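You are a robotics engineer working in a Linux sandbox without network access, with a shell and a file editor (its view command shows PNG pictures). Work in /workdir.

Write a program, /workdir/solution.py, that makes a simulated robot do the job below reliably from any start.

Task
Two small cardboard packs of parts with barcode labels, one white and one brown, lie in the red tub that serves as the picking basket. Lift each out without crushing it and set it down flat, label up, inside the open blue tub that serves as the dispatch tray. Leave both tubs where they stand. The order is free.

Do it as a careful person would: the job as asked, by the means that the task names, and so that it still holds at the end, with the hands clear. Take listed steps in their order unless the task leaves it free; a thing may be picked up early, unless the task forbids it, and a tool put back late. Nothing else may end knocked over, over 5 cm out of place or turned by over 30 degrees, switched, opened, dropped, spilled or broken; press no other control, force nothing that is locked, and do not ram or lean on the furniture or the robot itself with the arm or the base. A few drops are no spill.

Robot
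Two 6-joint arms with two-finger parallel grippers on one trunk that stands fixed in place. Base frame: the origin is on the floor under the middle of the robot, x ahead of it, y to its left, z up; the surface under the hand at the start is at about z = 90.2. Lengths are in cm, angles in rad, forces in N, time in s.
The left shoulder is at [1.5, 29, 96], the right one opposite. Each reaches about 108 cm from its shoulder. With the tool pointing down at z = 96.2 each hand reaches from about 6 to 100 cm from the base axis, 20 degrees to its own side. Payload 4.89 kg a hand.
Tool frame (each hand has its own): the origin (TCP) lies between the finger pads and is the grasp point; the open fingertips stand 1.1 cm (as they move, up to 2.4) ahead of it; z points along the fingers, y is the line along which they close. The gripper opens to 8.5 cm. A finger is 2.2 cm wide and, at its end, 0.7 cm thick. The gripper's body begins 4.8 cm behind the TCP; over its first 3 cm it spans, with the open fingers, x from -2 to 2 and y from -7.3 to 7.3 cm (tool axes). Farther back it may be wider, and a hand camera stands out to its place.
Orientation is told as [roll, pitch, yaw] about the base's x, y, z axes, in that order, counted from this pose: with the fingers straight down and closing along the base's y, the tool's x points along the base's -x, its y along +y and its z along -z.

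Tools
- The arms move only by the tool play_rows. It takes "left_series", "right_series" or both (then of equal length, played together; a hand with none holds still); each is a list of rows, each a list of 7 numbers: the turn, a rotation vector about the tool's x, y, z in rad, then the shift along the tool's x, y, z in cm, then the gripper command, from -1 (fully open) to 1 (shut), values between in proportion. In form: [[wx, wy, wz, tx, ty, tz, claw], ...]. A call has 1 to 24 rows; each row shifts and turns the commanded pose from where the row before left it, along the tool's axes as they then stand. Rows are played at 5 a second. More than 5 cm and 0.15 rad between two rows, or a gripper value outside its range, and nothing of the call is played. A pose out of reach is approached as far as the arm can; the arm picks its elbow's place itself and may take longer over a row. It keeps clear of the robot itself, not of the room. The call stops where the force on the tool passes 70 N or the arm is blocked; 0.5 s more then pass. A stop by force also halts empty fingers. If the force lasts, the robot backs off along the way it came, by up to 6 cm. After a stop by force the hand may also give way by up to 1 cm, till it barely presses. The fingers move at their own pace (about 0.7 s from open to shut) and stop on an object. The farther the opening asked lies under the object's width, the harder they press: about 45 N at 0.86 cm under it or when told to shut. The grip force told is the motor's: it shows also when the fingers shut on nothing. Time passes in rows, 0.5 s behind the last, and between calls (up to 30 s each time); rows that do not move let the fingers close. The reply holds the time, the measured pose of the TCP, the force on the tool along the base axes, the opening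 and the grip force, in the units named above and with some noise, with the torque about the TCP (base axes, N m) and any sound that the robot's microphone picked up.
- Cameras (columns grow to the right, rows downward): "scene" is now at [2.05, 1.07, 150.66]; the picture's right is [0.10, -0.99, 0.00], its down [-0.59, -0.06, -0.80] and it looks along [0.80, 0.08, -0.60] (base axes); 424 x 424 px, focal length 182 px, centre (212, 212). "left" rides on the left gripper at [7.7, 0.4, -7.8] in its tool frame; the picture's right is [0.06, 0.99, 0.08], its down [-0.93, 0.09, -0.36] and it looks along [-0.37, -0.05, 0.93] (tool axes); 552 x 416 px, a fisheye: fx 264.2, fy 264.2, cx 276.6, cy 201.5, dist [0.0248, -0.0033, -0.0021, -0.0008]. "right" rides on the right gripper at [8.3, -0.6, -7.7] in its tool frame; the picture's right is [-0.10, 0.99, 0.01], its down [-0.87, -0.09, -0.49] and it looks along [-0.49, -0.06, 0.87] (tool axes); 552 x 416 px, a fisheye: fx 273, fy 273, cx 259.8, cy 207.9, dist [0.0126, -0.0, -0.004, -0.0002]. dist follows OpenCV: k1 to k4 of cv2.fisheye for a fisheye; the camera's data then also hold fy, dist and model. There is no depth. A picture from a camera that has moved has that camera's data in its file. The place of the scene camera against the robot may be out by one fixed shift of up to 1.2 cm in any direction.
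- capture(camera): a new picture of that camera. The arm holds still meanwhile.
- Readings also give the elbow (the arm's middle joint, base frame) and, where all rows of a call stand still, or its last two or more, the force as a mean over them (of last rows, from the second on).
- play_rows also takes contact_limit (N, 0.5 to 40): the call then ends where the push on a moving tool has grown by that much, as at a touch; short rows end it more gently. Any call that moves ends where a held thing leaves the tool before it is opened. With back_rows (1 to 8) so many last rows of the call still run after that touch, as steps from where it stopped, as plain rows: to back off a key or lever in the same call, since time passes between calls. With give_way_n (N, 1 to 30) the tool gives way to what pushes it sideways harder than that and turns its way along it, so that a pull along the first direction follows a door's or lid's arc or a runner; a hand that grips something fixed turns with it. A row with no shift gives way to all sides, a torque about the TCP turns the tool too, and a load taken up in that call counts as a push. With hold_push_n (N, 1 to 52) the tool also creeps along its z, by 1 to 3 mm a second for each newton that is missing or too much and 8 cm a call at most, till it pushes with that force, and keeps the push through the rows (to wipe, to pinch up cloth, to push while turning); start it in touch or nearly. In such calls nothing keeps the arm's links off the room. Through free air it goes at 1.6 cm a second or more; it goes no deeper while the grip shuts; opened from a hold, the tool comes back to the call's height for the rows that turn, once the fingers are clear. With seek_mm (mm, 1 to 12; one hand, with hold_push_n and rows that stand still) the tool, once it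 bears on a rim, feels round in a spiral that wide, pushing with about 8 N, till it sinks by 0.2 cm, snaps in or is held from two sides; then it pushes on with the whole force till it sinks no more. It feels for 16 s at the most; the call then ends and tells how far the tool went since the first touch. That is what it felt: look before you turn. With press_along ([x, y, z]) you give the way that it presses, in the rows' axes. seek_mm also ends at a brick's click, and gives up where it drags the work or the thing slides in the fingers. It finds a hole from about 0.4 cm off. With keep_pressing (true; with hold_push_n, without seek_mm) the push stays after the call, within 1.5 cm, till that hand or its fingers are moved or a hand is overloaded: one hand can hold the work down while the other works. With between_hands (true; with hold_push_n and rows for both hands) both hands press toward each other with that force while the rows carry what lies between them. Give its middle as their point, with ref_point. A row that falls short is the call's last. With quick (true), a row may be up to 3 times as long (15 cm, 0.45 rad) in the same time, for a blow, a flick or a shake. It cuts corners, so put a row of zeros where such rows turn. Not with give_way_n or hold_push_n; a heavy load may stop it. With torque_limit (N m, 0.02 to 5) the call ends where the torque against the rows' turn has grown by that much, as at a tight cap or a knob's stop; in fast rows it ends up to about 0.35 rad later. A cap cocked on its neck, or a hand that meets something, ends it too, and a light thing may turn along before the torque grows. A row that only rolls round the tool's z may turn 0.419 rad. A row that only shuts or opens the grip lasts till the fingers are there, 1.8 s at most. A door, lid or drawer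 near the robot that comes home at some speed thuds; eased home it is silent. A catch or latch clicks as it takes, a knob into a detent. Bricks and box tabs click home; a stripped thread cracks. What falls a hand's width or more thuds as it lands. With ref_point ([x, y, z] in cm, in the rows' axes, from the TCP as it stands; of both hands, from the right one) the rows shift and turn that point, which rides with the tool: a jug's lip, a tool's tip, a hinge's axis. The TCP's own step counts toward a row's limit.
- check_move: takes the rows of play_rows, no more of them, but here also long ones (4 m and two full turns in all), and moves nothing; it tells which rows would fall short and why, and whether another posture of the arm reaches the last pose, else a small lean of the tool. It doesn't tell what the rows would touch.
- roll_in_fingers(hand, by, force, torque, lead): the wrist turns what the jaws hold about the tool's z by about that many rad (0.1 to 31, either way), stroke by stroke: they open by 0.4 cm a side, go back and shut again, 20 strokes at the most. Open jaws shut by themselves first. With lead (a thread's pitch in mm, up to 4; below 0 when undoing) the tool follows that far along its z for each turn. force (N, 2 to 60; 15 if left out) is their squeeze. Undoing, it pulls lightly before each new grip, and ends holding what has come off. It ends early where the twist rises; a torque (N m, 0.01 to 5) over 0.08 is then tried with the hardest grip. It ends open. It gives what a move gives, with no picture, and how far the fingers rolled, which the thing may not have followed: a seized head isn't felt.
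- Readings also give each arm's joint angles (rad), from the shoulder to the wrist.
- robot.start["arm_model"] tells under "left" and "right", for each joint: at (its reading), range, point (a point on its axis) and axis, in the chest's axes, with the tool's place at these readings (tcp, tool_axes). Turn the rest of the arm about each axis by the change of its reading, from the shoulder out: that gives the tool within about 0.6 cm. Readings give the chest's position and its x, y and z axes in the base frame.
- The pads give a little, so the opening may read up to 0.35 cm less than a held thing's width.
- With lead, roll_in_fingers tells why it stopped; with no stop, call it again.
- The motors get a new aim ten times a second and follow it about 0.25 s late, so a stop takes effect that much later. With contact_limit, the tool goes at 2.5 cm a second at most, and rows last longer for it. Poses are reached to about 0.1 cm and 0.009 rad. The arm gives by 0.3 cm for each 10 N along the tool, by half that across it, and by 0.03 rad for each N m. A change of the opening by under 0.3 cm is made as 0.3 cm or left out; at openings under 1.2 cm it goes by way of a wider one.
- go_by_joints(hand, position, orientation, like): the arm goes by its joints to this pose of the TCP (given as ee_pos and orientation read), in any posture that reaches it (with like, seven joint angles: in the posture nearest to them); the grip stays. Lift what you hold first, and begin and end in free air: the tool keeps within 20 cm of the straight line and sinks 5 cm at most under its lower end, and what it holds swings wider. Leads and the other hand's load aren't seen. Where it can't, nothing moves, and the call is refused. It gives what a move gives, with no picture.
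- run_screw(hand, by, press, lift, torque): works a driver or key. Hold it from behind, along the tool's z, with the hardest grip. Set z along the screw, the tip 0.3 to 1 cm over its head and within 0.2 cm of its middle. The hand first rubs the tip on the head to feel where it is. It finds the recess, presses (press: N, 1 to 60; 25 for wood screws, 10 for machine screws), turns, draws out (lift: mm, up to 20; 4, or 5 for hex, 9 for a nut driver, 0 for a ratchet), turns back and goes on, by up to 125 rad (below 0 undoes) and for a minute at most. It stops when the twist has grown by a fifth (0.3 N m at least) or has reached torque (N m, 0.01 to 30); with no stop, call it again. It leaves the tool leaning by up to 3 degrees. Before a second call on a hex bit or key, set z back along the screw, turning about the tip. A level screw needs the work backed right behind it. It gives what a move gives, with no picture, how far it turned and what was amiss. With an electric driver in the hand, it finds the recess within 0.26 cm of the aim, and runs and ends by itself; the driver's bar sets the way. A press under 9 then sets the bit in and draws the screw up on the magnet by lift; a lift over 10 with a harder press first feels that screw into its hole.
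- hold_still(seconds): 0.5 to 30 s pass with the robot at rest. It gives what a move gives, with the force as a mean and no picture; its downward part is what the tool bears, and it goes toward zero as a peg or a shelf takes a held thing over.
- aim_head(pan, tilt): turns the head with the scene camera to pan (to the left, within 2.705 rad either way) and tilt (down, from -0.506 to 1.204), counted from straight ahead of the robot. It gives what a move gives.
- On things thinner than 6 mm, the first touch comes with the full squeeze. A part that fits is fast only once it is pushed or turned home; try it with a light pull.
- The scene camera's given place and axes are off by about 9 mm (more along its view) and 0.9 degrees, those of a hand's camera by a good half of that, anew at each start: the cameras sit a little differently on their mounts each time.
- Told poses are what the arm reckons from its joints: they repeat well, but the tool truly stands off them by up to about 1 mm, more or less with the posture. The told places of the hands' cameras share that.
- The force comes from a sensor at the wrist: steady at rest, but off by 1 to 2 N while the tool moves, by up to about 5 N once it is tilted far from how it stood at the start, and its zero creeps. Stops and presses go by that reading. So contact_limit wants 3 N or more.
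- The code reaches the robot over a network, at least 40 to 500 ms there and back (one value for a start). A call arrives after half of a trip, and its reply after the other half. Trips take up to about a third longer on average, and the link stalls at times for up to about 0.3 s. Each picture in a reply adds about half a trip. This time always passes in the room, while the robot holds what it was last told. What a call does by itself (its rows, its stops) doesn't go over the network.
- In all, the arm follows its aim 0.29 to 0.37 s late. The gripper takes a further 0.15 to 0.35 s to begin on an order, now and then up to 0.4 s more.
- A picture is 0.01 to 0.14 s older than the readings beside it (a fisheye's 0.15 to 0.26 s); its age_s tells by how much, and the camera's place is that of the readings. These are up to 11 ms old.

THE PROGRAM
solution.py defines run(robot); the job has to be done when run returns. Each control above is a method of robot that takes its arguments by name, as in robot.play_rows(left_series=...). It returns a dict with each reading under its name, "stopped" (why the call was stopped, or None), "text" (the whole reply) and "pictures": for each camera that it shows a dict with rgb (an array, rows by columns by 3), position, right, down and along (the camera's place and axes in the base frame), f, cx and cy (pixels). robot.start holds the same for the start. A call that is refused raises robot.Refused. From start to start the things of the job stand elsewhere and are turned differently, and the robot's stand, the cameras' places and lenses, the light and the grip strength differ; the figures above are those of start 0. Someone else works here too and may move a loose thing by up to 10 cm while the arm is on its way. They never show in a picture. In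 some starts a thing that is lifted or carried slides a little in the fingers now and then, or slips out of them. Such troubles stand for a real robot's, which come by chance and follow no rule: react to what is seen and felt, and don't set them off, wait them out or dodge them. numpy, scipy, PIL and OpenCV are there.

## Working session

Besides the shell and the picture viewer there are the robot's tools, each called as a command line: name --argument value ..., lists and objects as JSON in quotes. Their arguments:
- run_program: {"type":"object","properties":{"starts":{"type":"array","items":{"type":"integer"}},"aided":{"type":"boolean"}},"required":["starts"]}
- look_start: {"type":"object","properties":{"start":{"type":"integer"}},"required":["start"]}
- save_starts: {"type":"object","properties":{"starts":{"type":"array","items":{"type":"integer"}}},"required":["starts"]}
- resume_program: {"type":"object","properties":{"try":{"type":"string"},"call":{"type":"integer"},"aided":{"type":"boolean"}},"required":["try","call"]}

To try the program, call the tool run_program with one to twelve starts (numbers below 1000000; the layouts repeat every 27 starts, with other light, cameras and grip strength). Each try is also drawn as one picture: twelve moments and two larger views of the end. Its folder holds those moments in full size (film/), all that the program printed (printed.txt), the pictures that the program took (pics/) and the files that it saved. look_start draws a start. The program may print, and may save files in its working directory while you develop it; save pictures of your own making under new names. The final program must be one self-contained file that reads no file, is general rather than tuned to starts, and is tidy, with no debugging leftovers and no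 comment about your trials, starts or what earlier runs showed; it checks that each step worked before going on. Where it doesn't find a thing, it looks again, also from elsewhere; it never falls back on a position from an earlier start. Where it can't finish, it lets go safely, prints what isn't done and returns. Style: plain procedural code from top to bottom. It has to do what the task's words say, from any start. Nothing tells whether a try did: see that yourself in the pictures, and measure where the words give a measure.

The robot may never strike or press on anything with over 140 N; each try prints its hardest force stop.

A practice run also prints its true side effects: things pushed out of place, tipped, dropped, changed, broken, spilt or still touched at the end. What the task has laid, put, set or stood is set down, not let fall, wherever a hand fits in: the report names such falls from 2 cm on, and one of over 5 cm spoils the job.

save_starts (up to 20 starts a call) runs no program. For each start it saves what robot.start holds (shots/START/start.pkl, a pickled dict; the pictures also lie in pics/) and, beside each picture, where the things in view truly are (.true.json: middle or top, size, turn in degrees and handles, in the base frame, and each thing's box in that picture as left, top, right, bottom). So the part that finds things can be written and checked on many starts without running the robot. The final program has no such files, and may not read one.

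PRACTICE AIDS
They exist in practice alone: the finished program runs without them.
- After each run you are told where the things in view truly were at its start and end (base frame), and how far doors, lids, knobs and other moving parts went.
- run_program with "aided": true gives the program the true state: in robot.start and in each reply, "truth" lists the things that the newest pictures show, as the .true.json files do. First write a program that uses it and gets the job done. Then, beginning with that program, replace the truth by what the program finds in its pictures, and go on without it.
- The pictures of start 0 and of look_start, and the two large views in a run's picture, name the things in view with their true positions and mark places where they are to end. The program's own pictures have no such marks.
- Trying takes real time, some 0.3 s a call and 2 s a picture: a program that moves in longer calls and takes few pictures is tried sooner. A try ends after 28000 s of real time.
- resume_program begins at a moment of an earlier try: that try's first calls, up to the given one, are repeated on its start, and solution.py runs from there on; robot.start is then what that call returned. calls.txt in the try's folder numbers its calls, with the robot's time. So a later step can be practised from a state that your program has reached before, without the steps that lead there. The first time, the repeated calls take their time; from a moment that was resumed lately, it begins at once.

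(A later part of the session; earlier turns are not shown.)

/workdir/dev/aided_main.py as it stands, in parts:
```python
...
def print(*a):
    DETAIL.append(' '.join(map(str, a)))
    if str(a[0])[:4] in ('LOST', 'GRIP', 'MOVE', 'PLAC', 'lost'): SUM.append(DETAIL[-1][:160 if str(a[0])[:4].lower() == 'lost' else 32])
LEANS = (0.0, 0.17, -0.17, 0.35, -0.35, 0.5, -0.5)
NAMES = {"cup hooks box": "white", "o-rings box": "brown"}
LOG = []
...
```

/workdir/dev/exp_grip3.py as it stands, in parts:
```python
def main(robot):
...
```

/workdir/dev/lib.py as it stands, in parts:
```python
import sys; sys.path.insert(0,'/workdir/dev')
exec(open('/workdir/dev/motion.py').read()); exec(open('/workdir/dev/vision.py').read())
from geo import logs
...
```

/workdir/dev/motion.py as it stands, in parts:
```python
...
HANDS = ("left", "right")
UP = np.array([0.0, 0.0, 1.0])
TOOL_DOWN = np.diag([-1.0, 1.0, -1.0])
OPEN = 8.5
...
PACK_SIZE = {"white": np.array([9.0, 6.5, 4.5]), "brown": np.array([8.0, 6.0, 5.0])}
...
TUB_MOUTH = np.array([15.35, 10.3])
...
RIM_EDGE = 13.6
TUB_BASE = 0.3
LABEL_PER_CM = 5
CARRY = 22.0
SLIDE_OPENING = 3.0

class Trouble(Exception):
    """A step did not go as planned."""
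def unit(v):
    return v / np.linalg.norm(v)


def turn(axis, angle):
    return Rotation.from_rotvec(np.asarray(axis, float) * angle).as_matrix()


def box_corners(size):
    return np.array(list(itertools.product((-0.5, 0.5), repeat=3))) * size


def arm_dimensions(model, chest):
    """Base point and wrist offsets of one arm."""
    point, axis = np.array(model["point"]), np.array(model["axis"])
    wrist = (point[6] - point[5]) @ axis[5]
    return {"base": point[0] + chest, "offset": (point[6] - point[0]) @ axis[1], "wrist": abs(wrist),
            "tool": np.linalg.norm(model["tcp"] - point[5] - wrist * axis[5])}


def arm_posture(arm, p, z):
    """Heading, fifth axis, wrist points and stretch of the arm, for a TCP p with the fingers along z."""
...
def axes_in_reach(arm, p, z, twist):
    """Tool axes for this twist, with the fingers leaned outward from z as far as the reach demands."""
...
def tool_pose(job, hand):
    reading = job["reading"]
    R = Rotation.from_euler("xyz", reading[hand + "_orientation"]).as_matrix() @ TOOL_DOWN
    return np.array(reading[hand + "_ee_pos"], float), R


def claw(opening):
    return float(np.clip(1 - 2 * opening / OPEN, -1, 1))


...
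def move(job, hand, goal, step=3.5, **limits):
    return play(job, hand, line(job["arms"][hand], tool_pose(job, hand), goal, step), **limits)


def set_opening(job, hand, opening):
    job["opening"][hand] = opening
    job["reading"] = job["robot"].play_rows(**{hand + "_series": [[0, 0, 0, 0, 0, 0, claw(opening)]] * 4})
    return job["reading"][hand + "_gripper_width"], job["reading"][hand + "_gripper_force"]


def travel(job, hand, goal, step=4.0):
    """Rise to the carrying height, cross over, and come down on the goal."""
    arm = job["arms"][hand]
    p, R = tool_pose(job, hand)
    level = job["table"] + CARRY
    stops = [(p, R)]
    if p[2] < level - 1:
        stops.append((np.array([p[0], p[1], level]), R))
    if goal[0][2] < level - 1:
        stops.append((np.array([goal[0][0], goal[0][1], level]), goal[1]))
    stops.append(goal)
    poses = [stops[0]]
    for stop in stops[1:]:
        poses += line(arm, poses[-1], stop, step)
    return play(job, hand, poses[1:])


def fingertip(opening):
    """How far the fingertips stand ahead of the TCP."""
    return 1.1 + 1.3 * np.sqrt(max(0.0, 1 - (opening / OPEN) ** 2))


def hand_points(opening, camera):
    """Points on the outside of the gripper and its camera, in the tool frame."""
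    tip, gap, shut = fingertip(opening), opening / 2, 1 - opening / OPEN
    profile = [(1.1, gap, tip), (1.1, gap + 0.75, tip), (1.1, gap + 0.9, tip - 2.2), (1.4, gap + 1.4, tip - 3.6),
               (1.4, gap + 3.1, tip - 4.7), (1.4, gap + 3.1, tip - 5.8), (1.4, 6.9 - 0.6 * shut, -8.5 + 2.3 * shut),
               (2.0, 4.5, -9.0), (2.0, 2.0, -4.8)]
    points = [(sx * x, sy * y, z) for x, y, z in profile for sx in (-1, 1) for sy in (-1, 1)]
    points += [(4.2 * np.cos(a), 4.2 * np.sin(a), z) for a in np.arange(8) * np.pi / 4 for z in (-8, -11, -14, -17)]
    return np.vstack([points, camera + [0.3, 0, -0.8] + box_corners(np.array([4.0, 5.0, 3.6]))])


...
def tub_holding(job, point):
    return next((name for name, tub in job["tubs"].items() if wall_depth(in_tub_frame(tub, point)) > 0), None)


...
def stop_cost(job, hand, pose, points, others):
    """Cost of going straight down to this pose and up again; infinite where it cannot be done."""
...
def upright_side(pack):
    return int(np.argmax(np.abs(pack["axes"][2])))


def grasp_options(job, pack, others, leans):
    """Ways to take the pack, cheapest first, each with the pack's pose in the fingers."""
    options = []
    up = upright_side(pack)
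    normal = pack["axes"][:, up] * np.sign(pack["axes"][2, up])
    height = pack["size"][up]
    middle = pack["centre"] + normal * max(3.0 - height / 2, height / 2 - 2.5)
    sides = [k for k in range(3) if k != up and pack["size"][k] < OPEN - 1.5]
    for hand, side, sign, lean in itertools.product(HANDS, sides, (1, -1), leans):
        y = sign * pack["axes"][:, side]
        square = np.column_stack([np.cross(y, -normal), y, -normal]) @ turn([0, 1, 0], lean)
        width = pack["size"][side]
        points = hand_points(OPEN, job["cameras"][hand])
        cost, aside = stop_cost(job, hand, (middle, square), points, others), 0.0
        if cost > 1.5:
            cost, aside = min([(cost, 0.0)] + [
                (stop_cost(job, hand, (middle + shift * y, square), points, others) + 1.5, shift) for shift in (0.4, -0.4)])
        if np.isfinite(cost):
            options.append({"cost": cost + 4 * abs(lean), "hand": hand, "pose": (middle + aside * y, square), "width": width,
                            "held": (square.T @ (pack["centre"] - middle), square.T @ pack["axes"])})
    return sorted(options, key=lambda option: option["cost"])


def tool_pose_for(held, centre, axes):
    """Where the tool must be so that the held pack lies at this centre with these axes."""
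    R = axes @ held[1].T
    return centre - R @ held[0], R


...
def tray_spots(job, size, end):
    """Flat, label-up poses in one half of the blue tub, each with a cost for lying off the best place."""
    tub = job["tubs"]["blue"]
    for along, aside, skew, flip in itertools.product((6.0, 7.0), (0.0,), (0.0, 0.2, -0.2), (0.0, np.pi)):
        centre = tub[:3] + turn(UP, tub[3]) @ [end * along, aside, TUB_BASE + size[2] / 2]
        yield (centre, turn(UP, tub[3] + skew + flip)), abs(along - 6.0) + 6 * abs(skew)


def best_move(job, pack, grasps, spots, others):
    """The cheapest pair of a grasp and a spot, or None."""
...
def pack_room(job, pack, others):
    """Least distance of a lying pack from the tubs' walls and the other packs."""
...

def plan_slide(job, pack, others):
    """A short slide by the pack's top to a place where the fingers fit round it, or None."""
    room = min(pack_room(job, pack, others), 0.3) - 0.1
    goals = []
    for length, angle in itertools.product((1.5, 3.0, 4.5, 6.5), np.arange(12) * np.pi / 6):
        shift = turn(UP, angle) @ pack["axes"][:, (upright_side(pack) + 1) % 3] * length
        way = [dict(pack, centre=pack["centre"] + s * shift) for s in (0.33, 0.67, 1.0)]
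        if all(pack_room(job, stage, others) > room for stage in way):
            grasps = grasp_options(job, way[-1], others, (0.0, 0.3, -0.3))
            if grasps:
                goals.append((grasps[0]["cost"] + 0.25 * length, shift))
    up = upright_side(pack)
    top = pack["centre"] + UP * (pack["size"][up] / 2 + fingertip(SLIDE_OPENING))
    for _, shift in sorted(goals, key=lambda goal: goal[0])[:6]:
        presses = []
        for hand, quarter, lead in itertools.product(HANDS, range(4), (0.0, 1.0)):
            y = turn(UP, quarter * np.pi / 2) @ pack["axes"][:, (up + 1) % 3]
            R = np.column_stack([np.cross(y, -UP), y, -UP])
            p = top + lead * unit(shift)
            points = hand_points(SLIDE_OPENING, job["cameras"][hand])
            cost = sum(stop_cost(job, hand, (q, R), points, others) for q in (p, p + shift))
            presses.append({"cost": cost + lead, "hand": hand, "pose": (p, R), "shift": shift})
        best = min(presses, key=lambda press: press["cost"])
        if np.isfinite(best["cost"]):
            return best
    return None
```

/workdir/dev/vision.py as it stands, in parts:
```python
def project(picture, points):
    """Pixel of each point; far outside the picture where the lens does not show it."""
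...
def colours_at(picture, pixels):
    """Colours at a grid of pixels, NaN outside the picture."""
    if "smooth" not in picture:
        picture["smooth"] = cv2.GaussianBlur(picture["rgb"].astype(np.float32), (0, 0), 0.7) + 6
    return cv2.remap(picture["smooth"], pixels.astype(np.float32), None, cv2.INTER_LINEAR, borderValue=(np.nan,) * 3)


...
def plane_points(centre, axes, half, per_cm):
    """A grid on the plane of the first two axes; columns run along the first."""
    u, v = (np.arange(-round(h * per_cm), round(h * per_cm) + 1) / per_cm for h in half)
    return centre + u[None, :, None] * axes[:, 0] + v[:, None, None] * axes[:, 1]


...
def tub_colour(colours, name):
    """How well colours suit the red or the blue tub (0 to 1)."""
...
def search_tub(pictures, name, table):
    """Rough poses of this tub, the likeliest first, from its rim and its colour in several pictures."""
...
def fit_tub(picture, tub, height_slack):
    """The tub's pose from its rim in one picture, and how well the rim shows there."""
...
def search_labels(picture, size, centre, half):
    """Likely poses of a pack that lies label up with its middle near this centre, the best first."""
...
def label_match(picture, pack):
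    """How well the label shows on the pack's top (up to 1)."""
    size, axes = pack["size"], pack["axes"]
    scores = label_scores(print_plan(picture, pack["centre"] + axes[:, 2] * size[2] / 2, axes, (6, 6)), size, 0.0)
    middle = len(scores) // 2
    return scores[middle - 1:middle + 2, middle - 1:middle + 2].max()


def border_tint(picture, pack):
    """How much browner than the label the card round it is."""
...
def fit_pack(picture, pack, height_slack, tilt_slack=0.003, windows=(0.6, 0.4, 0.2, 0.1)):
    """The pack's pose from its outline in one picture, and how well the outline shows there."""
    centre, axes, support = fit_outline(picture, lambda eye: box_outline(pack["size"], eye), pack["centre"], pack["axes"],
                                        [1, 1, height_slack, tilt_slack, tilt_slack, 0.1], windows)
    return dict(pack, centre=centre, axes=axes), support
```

View /workdir/pics/m.png

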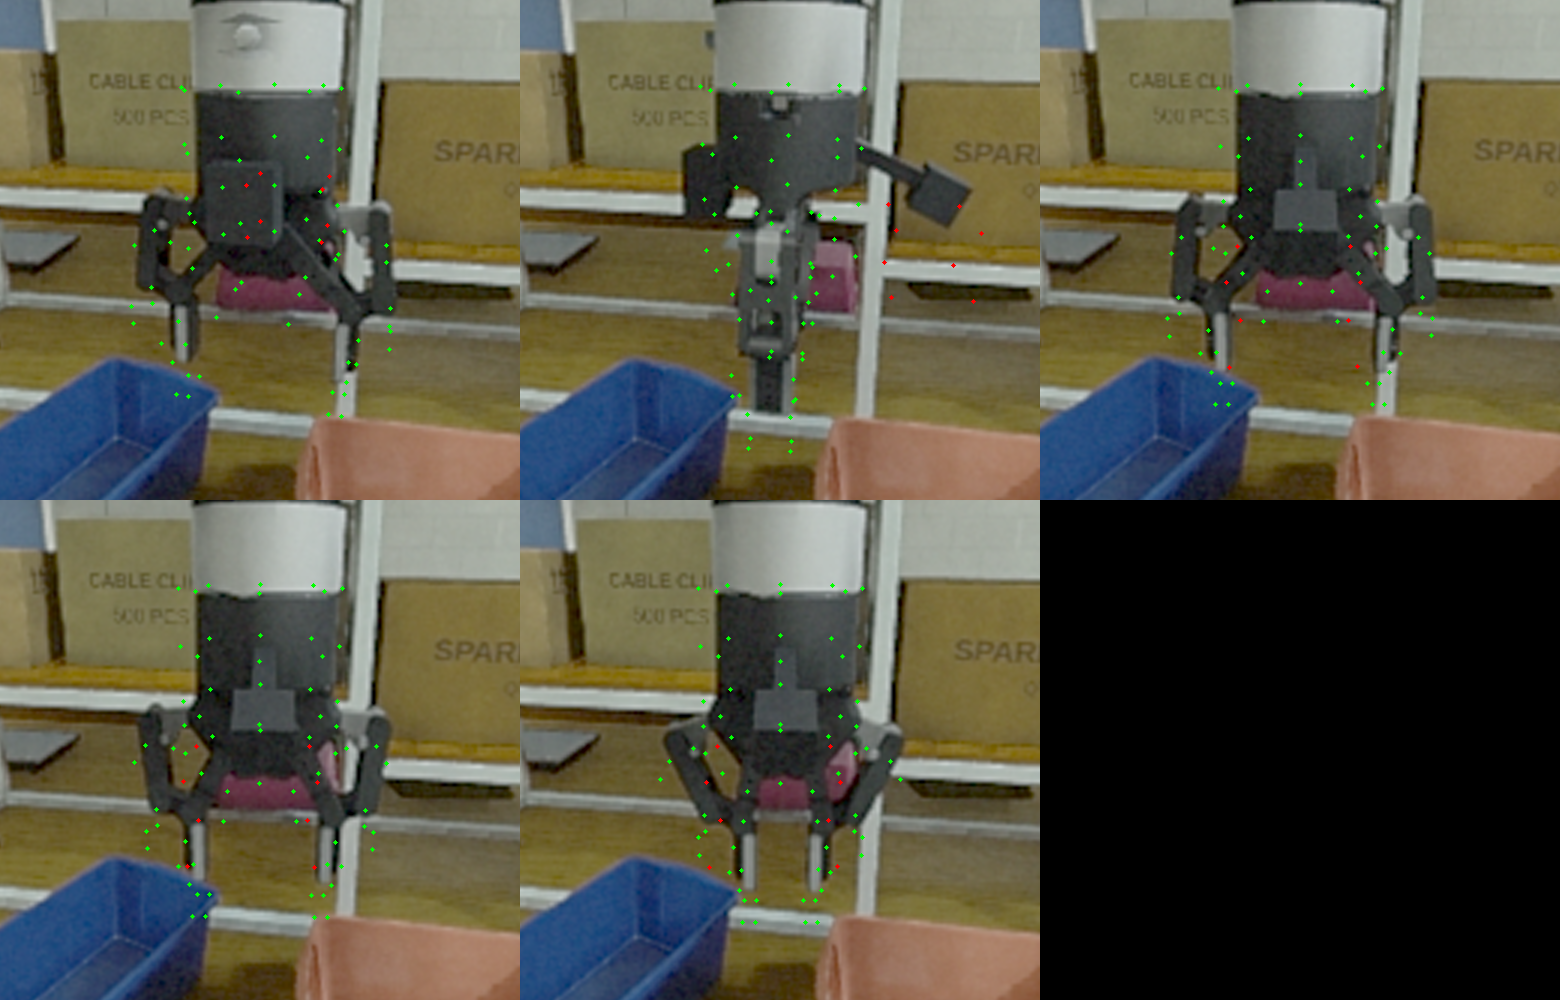

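```bash
cd /workdir && python3 - <<'EOF'
m=open('dev/motion.py').read()
m=m.replace('''    return np.vstack([points, camera + [0.3, 0, -0.8] + box_corners(np.array([4.0, 5.0, 3.6]))])''',
'''    plug = np.array([-4.4, 0.0, -11.4]) + box_corners(np.array([2.0, 4.0, 4.2]))
    return np.vstack([points, plug, camera + [0.4, 0.0, -1.3] + box_corners(np.array([3.8, 4.2, 3.8]))])''')
a=m.index('def plan_slide')
m=m[:a]+'''def nudge_poses(job, pack, others, push):
    """The cheapest way to straddle the pack so that one finger can push it by this vector, or None."""
    way, best = unit(push), None
    up = upright_side(pack)
    side = int(np.argmax(np.abs(way @ pack["axes"])))
    edge = pack["centre"] + UP * pack["size"][up] / 2 - way * pack["size"][side] / 2
    for hand, sign, roll, lean in itertools.product(HANDS, (1, -1), (0.1, 0.2, 0.28), (0.0, 0.2, -0.2, 0.4, -0.4)):
        R = turn(np.cross(UP, way), roll) @ np.column_stack([np.cross(sign * way, -UP), sign * way, -UP])
        R = R @ turn([0, 1, 0], lean)
        depth = 1.9 - 2.5 * roll
        tip = edge - depth * UP - (NUDGE_GAP + depth * np.tan(roll)) * way
        p = tip - R @ [0.0, -sign * OPEN / 2, fingertip(OPEN)]
        points = hand_points(OPEN, job["cameras"][hand])
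        if (p + points @ R.T)[:, 2].min() < pack["centre"][2] - pack["size"][up] / 2 + 0.4:
            continue
        goal = p + push + NUDGE_GAP * way
        cost = sum(stop_cost(job, hand, (q, R), points, others) for q in (p, goal))
        cost += 4 * roll + 4 * abs(lean) + hand_cost(job, hand)
        if np.isfinite(cost) and (best is None or cost < best["cost"]):
            best = {"cost": cost, "hand": hand, "pose": (p, R), "goal": goal}
    return best


def plan_nudge(job, pack, others):
    """A short sideways push to a place where the fingers fit round the pack, or None."""
    room = min(pack_room(job, pack, others), 0.3) - 0.1
    up, nudges = upright_side(pack), []
    sides = [k for k in range(3) if k != up and pack["size"][k] < OPEN - 1.5]
    for side, length in itertools.product(sides, (2.0, -2.0, 3.5, -3.5)):
        push = length * unit(pack["axes"][:, side] * [1, 1, 0])
        stages = [dict(pack, centre=pack["centre"] + share * push) for share in (0.5, 1.0)]
        if all(pack_room(job, stage, others) > room for stage in stages):
            grasps = grasp_options(job, stages[-1], others)
            nudge = nudge_poses(job, pack, others, push) if grasps else None
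            if nudge:
                nudges.append(dict(nudge, cost=nudge["cost"] + grasps[0]["cost"] + 0.1 * abs(length)))
    return min(nudges, key=lambda nudge: nudge["cost"], default=None)
'''
m=m.replace("def grasp_options(job, pack, others, leans):","def hand_cost(job, hand):\n    return 0.0 if hand == job[\"busy\"] else 1.5\n\n\ndef grasp_options(job, pack, others, leans=LEANS):")
m=m.replace('"cost": cost + 4 * abs(lean), "hand": hand,','"cost": cost + 4 * abs(lean) + hand_cost(job, hand), "hand": hand,')
m=m.replace("SLIDE_OPENING = 3.0","LEANS = (0.0, 0.17, -0.17, 0.35, -0.35, 0.5, -0.5)\nNUDGE_GAP = 0.35")
a=m.index('def set_opening'); b=m.index('def travel')
m=m[:a]+'''def set_opening(job, hand, opening):
    """Order this opening, wait till the fingers rest, and return the grip force."""
    job["opening"][hand] = opening
    rows = [[0, 0, 0, 0, 0, 0, claw(opening)]] * 4
    for _ in range(4):
        before = job["reading"]
        job["reading"] = job["robot"].play_rows(**{hand + "_series": rows})
        width, force = (job["reading"][hand + key] for key in ("_gripper_width", "_gripper_force"))
        if abs(width - opening) < 0.15 or abs(width - before[hand + "_gripper_width"]) < 0.03 and force > 1:
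            break
    return force


'''+m[b:]
open('dev/motion.py','w').write(m)
EOF
cat > dev/main.py <<'EOF'


def rest(job):
    job["reading"] = job["robot"].hold_still(seconds=0.5)


def look(job, camera):
    """A picture taken at rest, with the camera's place corrected as far as it is known."""
    rest(job)
    picture = dict(job["robot"].capture(camera=camera)["pictures"][camera])
    if camera in job["shift"]:
        picture["position"] = picture["position"] + tool_pose(job, camera)[1] @ job["shift"][camera]
    return picture


def go(job, hand, goal, step=4.0):
    """Travel through free air; any stop is trouble."""
    stopped = travel(job, hand, goal, step)
    if stopped:
        raise Trouble(f"the {hand} hand was stopped on its way: {stopped}")


def park(job, hand):
    side = 1 if hand == "left" else -1
    go(job, hand, (np.array([35.0, 56.0 * side, job["table"] + 36]), turn(UP, 0.3 * side) @ TOOL_DOWN))


def use(job, hand):
    """Give this hand the room over the table."""
    if job["busy"] != hand:
        park(job, HANDS[hand == "left"])
    job["busy"] = hand


def nearest_hand(job, *places):
    return min(HANDS, key=lambda hand: max(np.linalg.norm(place[:2] - job["arms"][hand]["base"][:2]) for place in places))


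def floor_under(job, point):
    return job["table"] + (TUB_BASE if tub_holding(job, point) else 0.0)


def is_pack(picture, pack, support):
    """Whether outline, label and colour of the card bear out this pack."""
    label, tint = label_match(picture, pack), border_tint(picture, pack)
    coloured = abs(tint) < 0.25 if pack["name"] == "white" else tint > 0.25
    return coloured and support > 0.6 and label > 0.2 and support + label > 1.0


def measure_pack(job, picture, name, place, half):
    """The pack that lies label up within half of this place, its distance judged by its size; or None."""
    size, found = PACK_SIZE[name], []
    centre = np.array([place[0], place[1], job["table"] + TUB_BASE + size[2] / 2])
    for middle, axes in search_labels(picture, size, centre, half):
        pack, support = fit_pack(picture, {"name": name, "size": size, "centre": middle, "axes": axes}, 1.0)
        if is_pack(picture, pack, support) and pack["centre"][2] > centre[2] - 2.5:
            found.append((support, pack))
    return max(found, key=lambda entry: entry[0])[1] if found else None


def see_pack(job, picture, name, place, half):
    """Note where the pack lies if this picture shows it, and return it."""
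    pack = measure_pack(job, picture, name, place, half)
    if pack:
        sight = pack["centre"] - picture["position"]
        rise = pack["centre"][2] - floor_under(job, pack["centre"]) - pack["size"][2] / 2
        pack["flat"] = rise < 1.5
        if pack["flat"]:
            pack["centre"] = pack["centre"] - sight * rise / sight[2]
        job["packs"][name] = pack
    return pack


def look_down(job, hand, place, yaw, height):
    """A picture from over this place, with the line of this yaw running across it."""
    use(job, hand)
    away = place[:2] - job["arms"][hand]["base"][:2]
    heading = np.arctan2(away[1], away[0])
    R = turn(UP, heading + (yaw - heading) % np.pi - np.pi / 2) @ TOOL_DOWN
    go(job, hand, (np.array([place[0], place[1], job["table"] + height]) + R[:, 0], R))
    return look(job, hand)


def look_into(job, hand, name, guess):
    """Measure a tub from above, and the packs in it. Returns whether the tub was found there."""
    for height, skew in ((31.0, 0.0), (36.0, 0.5), (36.0, -0.5)):
        picture = look_down(job, hand, guess, guess[3] + skew, height)
        guess = np.array([guess[0], guess[1], job["table"], guess[3]])
        slack = 0.1 if hand in job["shift"] else 1.0
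        tub, support = fit_tub(picture, guess, slack)
        if support < 0.7:
            tub, support = fit_tub(picture, search_tub([picture], name, job["table"])[0], slack)
        wall = plane_points(tub[:3] + UP * RIM_EDGE, turn(UP, tub[3]), TUB_MOUTH, 1.0)
        if support > 0.7 and np.median(np.nan_to_num(tub_colour(colours_at(picture, project(picture, wall)), name))) > 0.15:
            job["tubs"][name] = np.array([tub[0], tub[1], job["table"], tub[3]])
            for colour in PACK_SIZE:
                if colour in job["packs"] and tub_holding(job, job["packs"][colour]["centre"]) == name:
                    del job["packs"][colour]
                see_pack(job, picture, colour, tub, 19.0)
            return True
    return False


def find_tubs(job):
    """Find both tubs from high up, then measure each from close by."""
    for x, left, right, pan in ((42.0, 38.0, -22.0, 0.2), (52.0, 58.0, -2.0, 0.5), (52.0, 15.0, -42.0, -0.3)):
        for hand, y in sorted((("left", left), ("right", right)), key=lambda goal: -abs(goal[1])):
            go(job, hand, (np.array([x, y, job["table"] + 40]), TOOL_DOWN))
        job["busy"] = None
        job["robot"].aim_head(pan=pan, tilt=0.8)
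        pictures = [look(job, camera) for camera in ("scene", *HANDS)]
        guesses = {name: [job["tubs"][name]] if name in job["tubs"] else search_tub(pictures, name, job["table"])
                   for name in ("blue", "red")}
        for name in guesses:
            for guess in guesses[name]:
                hand = nearest_hand(job, guess, *(others[0] for others in guesses.values()))
                if name in job["tubs"] or look_into(job, hand, name, guess):
                    break
        if len(job["tubs"]) == 2:
            return
    raise Trouble("the tubs were not both found")


def calibrate(job, hand, pack):
    """Find the true place of the hand's camera, and the table's height, from three views round a pack."""
    arm, rows, values = job["arms"][hand], [], []
    top = pack["centre"] + UP * pack["size"][2] / 2
    use(job, hand)
    for twist, lean in ((-1.5, 0.0), (1.5, 0.0), (2.9, 0.45)):
        R = axes_in_reach(arm, top + 17 * UP, turn(np.cross(arm_posture(arm, top, -UP)[0], UP), lean) @ -UP, twist)
        go(job, hand, (top - 17.5 * R[:, 2], R))
        picture = look(job, hand)
        seen = measure_pack(job, picture, pack["name"], top, 9.0)
        if seen is None:
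            raise Trouble(f"the {pack['name']} pack was not seen from all sides")
        sight = unit(seen["centre"] - picture["position"])
        weight = (np.eye(3) - 0.8 * np.outer(sight, sight)) / 0.08
        rows.append(weight @ np.hstack([np.eye(3), -tool_pose(job, hand)[1]]))
        values.append(weight @ seen["centre"])
    rows, values = np.vstack([*rows, np.eye(6)[3:] / 0.5]), np.concatenate([*values, np.zeros(3)])
    solution = np.linalg.lstsq(rows, values, rcond=None)[0]
    if np.linalg.norm(rows @ solution - values) > 6.5:
        raise Trouble(f"the views of the {pack['name']} pack do not agree")
    if not job["shift"]:
        job["table"] += solution[2] - pack["size"][2] / 2 - floor_under(job, solution[:3])
    job["shift"][hand] = solution[3:]


def look_round(job):
    """Measure both tubs and the packs afresh; search the table for a pack that is in neither."""
    job["packs"].clear()
    for name in ("blue", "red"):
        if not look_into(job, job["busy"], name, job["tubs"][name]):
            del job["tubs"][name]
            find_tubs(job)


def pending(job):
    """The names of the packs that have not been set down flat in the blue tub."""
    def done(pack):
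        return pack["name"] in job["placed"] and pack["flat"] and tub_holding(job, pack["centre"]) == "blue"
    return [name for name in PACK_SIZE if not (name in job["packs"] and done(job["packs"][name]))]


def others_of(job, name):
    return [pack for pack in job["packs"].values() if pack["name"] != name]


def plan_move(job):
    """The next move: of the pack and the end of the blue tub that leave the cheapest whole job."""
    names = [name for name in pending(job) if name in job["packs"]]
    moves = {}
    for name in names:
        pack, others = job["packs"][name], others_of(job, name)
        grasps = grasp_options(job, pack, others)
        for end in (1, -1):
            moves[name, end] = best_move(job, pack, grasps, list(tray_spots(job, pack["size"], end)), others)

    def whole_cost(key):
        later = [moves[name, -key[1]] for name in names if name != key[0]]
        return 1.1 * moves[key]["cost"] + sum(min(other["cost"], 15) if other else 15 for other in later)

    key = min((key for key in moves if moves[key]), key=whole_cost, default=None)
    return key and dict(moves[key], name=key[0])


def still_there(job, hand, name, margin):
    """Look whether the pack lies as planned; one that does not is watched till it rests."""
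    before = job["packs"][name]
    for attempt in range(6):
        pack = see_pack(job, look(job, hand), name, before["centre"], 15.0 if attempt or margin > 0.5 else 8.0)
        if pack is None:
            if attempt:
                raise Trouble(f"the {name} pack is not where it was")
            continue
        offset = (pack["centre"] - before["centre"]) @ before["axes"]
        if abs(offset[0]) < 2 * margin and abs(offset[1]) < margin and abs(pack["axes"][:, 0] @ before["axes"][:, 1]) < 0.06:
            return attempt == 0
        before = pack
    raise Trouble(f"the {name} pack does not come to rest")


def rise(job, hand, step=2.5):
    """Straight up to the carrying height."""
    p, R = tool_pose(job, hand)
    return move(job, hand, (np.array([p[0], p[1], max(p[2], job["table"] + CARRY)]), R), step)


def reach_for(job, hand, name, pose):
    """Bring the open fingers down round the pack, checking on the way. Returns False if it has moved."""
    p, R = pose
    planned = job["packs"][name]["centre"]
    use(job, hand)
    if job["opening"][hand] != OPEN:
        set_opening(job, hand, OPEN)
    go(job, hand, (np.array([p[0], p[1], job["table"] + CARRY]), R))
    if not still_there(job, hand, name, 0.7):
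        return False
    p = p + job["packs"][name]["centre"] - planned
    planned = job["packs"][name]["centre"]
    stopped = move(job, hand, (p - 5.5 * R[:, 2], R), 2.5)
    if not stopped and still_there(job, hand, name, 0.45):
        p = p + job["packs"][name]["centre"] - planned
        stopped = move(job, hand, (p - 4.0 * R[:, 2], R), 0.5, contact_limit=4)
        stopped = stopped or move(job, hand, (p, R), 0.5, contact_limit=4)
        if not stopped and still_there(job, hand, name, 0.45):
            return True
        move(job, hand, (p - 5.5 * R[:, 2], R), 1.5)
    rise(job, hand)
    if stopped:
        raise Trouble(f"the fingers met something on the way to the {name} pack")
    return False


def grip(job, hand, name, width):
    """Shut in small steps till the pads just bear on the card."""
    squeeze = job["squeeze"][name]
    for extra in (1.0, 0.66, 0.33):
        if set_opening(job, hand, width - squeeze + extra) > 3.0:
            raise Trouble(f"the {name} pack lies askew between the fingers")
    while set_opening(job, hand, width - squeeze) < GRIP_FORCE and squeeze < MOST_SQUEEZE:
        squeeze += 0.025
        set_opening(job, hand, width - squeeze + 0.33)


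def held_pack(job, hand, name, held):
    """The pack's pose in the fingers as the hand's camera shows it."""
    picture = look(job, hand)
    p, R = tool_pose(job, hand)
    fits = []
    for slid in (0.0, 1.0, 2.0, 3.0):
        guess = dict(job["packs"][name], centre=p + R @ held[0] - slid * UP, axes=R @ held[1])
        fits.append(fit_pack(picture, guess, 1.0, 0.05))
    pack, support = max(fits, key=lambda fit: fit[1])
    if support < 0.55 or label_match(picture, pack) < 0.2:
        raise Trouble(f"the {name} pack does not show in the fingers")
    return R.T @ (pack["centre"] - p), R.T @ pack["axes"]


def carry(job, plan):
    """Take the pack that lies between the fingers to its spot, and set it down."""
    name, grasp = plan["name"], plan["grasp"]
    hand, held = grasp["hand"], grasp["held"]
    job["placed"].discard(name)
    grip(job, hand, name, grasp["width"])
    p, R = tool_pose(job, hand)
    held = (R.T @ (job["packs"][name]["centre"] - p) * [1, 0, 1], held[1])
    job["load"] = plan
    stopped = move(job, hand, (p + 1.5 * UP, R), 0.5) or rise(job, hand, 2.0)
    if stopped:
        raise Trouble(f"the {name} pack was not lifted: {stopped}")
    held_pack(job, hand, name, held)
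    q, S = tool_pose_for(held, *plan["spot"])
    go(job, hand, (np.array([q[0], q[1], job["table"] + CARRY]), S), 3.0)
    seen = held_pack(job, hand, name, held)
    slid = max(0.0, (S @ (held[0] - seen[0]))[2])
    stopped = move(job, hand, (q + (slid + 4.0) * UP, S), 2.0)
    if stopped:
        raise Trouble(f"the {name} pack was not lowered: {stopped}")
    stopped = move(job, hand, (q - 0.3 * UP, S), 0.25, contact_limit=3)
    seen = held_pack(job, hand, name, held)
    p, R = tool_pose(job, hand)
    if stopped and "left the tool" in stopped or (p + R @ seen[0] - plan["spot"][0])[2] > 1.5:
        raise Trouble(f"the {name} pack did not reach the floor in the fingers: {stopped}")
    set_opening(job, hand, grasp["width"] + 1.5)
    job["load"] = None
    job["placed"].add(name)
    move(job, hand, (p - 4.0 * R[:, 2], R), 1.0)
    rise(job, hand)
    set_opening(job, hand, OPEN)
    if not see_pack(job, look(job, hand), name, plan["spot"][0], 10.0):
        raise Trouble(f"the {name} pack does not show where it was set down")


def nudge(job, name, plan):
    """Push a pack away from the wall with the inside of one finger."""
    hand = plan["hand"]
    if reach_for(job, hand, name, plan["pose"]):
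        p, R = tool_pose(job, hand)
        push = plan["goal"] - plan["pose"][0]
        move(job, hand, (p + push, R), 0.3, contact_limit=8)
        move(job, hand, (tool_pose(job, hand)[0] - 0.5 * unit(push), R), 0.5)
        rise(job, hand, 1.5)
        job["stale"] = True


def next_step(job):
    """Do what comes next. Returns True once both packs are seen to lie as asked."""
    if job["stale"]:
        look_round(job)
        job["stale"] = False
    if not pending(job):
        look_into(job, job["busy"], "blue", job["tubs"]["blue"])
        return not pending(job)
    lying = [job["packs"][name] for name in pending(job) if name in job["packs"]]
    if not lying:
        raise Trouble("no pack that is still to be moved is in sight")
    plan = plan_move(job)
    pushes = [] if plan and plan["grasp"]["cost"] < 6 else [
        (pack["name"], plan_nudge(job, pack, others_of(job, pack["name"]))) for pack in lying]
    name, push = next(((name, push) for name, push in pushes if push), (None, None))
    if not plan and not push:
        raise Trouble("the fingers do not fit round a pack")
    hand = push["hand"] if push else plan["grasp"]["hand"]
    if hand not in job["shift"]:
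        calibrate(job, hand, max(lying, key=lambda pack: pack_room(job, pack, [])))
        job["stale"] = True
    elif push:
        nudge(job, name, push)
    elif reach_for(job, hand, plan["name"], plan["grasp"]["pose"]):
        carry(job, plan)
    return False


def let_go(job):
    """Free the working hand; a pack that it still holds is first lowered onto what lies under it."""
    hand = job["busy"]
    if job["load"]:
        rest(job)
        if job["reading"][hand + "_gripper_force"] > 1.0:
            p, R = tool_pose(job, hand)
            move(job, hand, (np.array([p[0], p[1], job["table"] + 3.0]), R), 0.4, contact_limit=3)
        job["load"] = None
    if hand:
        set_opening(job, hand, OPEN)
        rise(job, hand)


def run(robot):
    start = robot.start
    chest = np.array(start["chest position"])
    job = {"robot": robot, "reading": start, "table": TABLE, "tubs": {}, "packs": {}, "placed": set(), "shift": {},
           "busy": None, "load": None, "stale": False, "cameras": {}, "opening": dict.fromkeys(HANDS, OPEN),
           "squeeze": dict.fromkeys(PACK_SIZE, LEAST_SQUEEZE),
           "arms": {hand: arm_dimensions(start["arm_model"][hand], chest) for hand in HANDS}}
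    for hand in HANDS:
        p, R = tool_pose(job, hand)
        job["cameras"][hand] = R.T @ (start["pictures"][hand]["position"] - p)
    troubles = 0
    for _ in range(30):
        try:
            if len(job["tubs"]) < 2:
                find_tubs(job)
            if next_step(job):
                break
        except (Trouble, robot.Refused) as trouble:
            print("Trouble:", trouble)
            let_go(job)
            job["stale"] = True
            troubles += 1
            if troubles == 6:
                break
    for name in pending(job):
        print(f"Not done: the {name} pack has not been set down label up in the blue tub.")
EOF
sed -i 's/^CARRY = 22.0/TABLE = 90.2\nCARRY = 22.0\nGRIP_FORCE = 1.6\nLEAST_SQUEEZE = 0.08\nMOST_SQUEEZE = 0.15/' dev/motion.py
cat > dev/trace.py <<'EOF'


# ---- development only: logging ----
import pickle, sys, time
LOG, DETAIL = [], []
_NAMES = {"cup hooks box": "white", "o-rings box": "brown"}
_JOB = {}
def _fmt(x):
    if isinstance(x, np.ndarray): return str(np.round(x, 2).tolist())
    if isinstance(x, dict):
        if "rgb" in x: return "pic"
        if "robot" in x: return ""
        if "centre" in x: return f"{x['name']}@{_fmt(x['centre'])} yaw {np.degrees(np.arctan2(x['axes'][1,0], x['axes'][0,0])):.1f} up {_fmt(x['axes'][2])}"
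        if "grasp" in x: return f"plan {x.get('name')} c={x['cost']:.1f} {_fmt(x['grasp'])} spot {_fmt(x['spot'][0])}"
        if "pose" in x: return f"{x['hand']} c={x['cost']:.1f} p={_fmt(x['pose'][0])} z={_fmt(x['pose'][1][:,2])}"
        return "{..}"
    if isinstance(x, tuple): return "(" + ",".join(_fmt(v[:, 2] if getattr(v, 'shape', 0) == (3, 3) else v) for v in x) + ")"
    if isinstance(x, float): return f"{x:.2f}"
    return str(x)[:110]
def _trace(name, extra=None):
    f = globals()[name]
    def g(*a, **k):
        if a and isinstance(a[0], dict) and "robot" in a[0]: _JOB["job"] = a[0]
        try:
            r = f(*a, **k)
        except Trouble as e:
            DETAIL.append(f"   {name} raised {e}"); raise
        j = _JOB["job"]
        DETAIL.append(f"{j['reading']['t']:6.1f} {name}({' '.join(_fmt(v) for v in a)}) -> {_fmt(r)} {extra(j, a, r) if extra else ''}")
        return r
    globals()[name] = g
def _hand(j, a, r):
    rd, h = j["reading"], a[1]
    return f"| {rd[h+'_ee_pos']} F={rd[h+'_contact_force']} w={rd[h+'_gripper_width']} g={rd[h+'_gripper_force']}"
def _look(j, a, r):
    tr = j["reading"].get("truth") or _JOB.get("truth") or []
    tr = _JOB.get("truth") or []
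    LOG.append({"tag": sys._getframe(2).f_code.co_name, "cam": a[1], "pic": {k: v for k, v in r.items() if k != "smooth"}, "truth": tr, "table": j["table"],
                "tubs": dict(j["tubs"]), "reading": {k: v for k, v in j["reading"].items() if k not in ("truth", "pictures", "text")}})
    return f"#{len(LOG)-1} " + " ".join(f"{_NAMES.get(t['name'], 'tub')}{t['centre']}/{t['yaw']}/{t['tilt']}" for t in tr if t["name"] in _NAMES or t["name"] == "storage tub")
for _n in ("see_pack", "plan_move", "plan_nudge", "held_pack", "still_there", "reach_for", "carry", "let_go"): _trace(_n)
_trace("look", _look); _trace("move", _hand); _trace("set_opening", _hand); _trace("travel", _hand)
_trace("look_into", lambda j, a, r: _fmt(j["tubs"].get(a[2])))
_trace("calibrate", lambda j, a, r: f"table {j['table']:.2f} shift {_fmt(j['shift'][a[1]])}")
_trace("measure_pack")
_run = run
class _Proxy:
    def __init__(s, r): s._r = r
    def __getattr__(s, n): return getattr(s._r, n)
    def capture(s, **k):
        r = s._r.capture(**k); _JOB["truth"] = r.get("truth"); return r
def run(robot):
    try:
        _run(_Proxy(robot))
    finally:
        pickle.dump(LOG, open("log.pkl", "wb"))
        open("detail.txt", "w").write("\n".join(DETAIL))
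EOF
cat > dev/build.sh <<'EOF'
cd /workdir; if [ "$1" = final ]; then cat dev/motion.py dev/vision.py dev/main.py > solution.py; else cat dev/motion.py dev/vision.py dev/main.py dev/trace.py $1 > solution.py; fi; python3 -c "import solution" && wc -l solution.py
EOF
sh dev/build.sh
```

```text
1040 solution.py
```

run_program --starts '[13]' --aided true

```text
start 13: the program ran to its end; ended at 179 s after 99 calls; force stops 0; side effects: none; picture: runs/010_start13/film.png
truly, at the start (base frame, cm): o-rings box middle [55.5, -2.5, 92.1], turned 95.0 degrees; tub blue top [51.1, 51.9, 89.6], turned 4.0 degrees; cup hooks box middle [54.4, 9.5, 91.8], turned 95.0 degrees; storage tub middle [51.6, 52.0, 96.3], turned 4.0 degrees; storage tub middle [54.9, 4.0, 96.3], turned 95.0 degrees
truly, at the end (base frame, cm): o-rings box middle [44.9, 51.6, 92.1], turned 4.0 degrees; tub blue top [51.1, 51.9, 89.6], turned 4.0 degrees; cup hooks box middle [57.1, 52.3, 91.8], turned 4.0 degrees; storage tub middle [51.6, 52.0, 96.3], turned 4.0 degrees; kraft paper roll middle [51.6, -59.3, 101.3], turned 35.0 degrees
```

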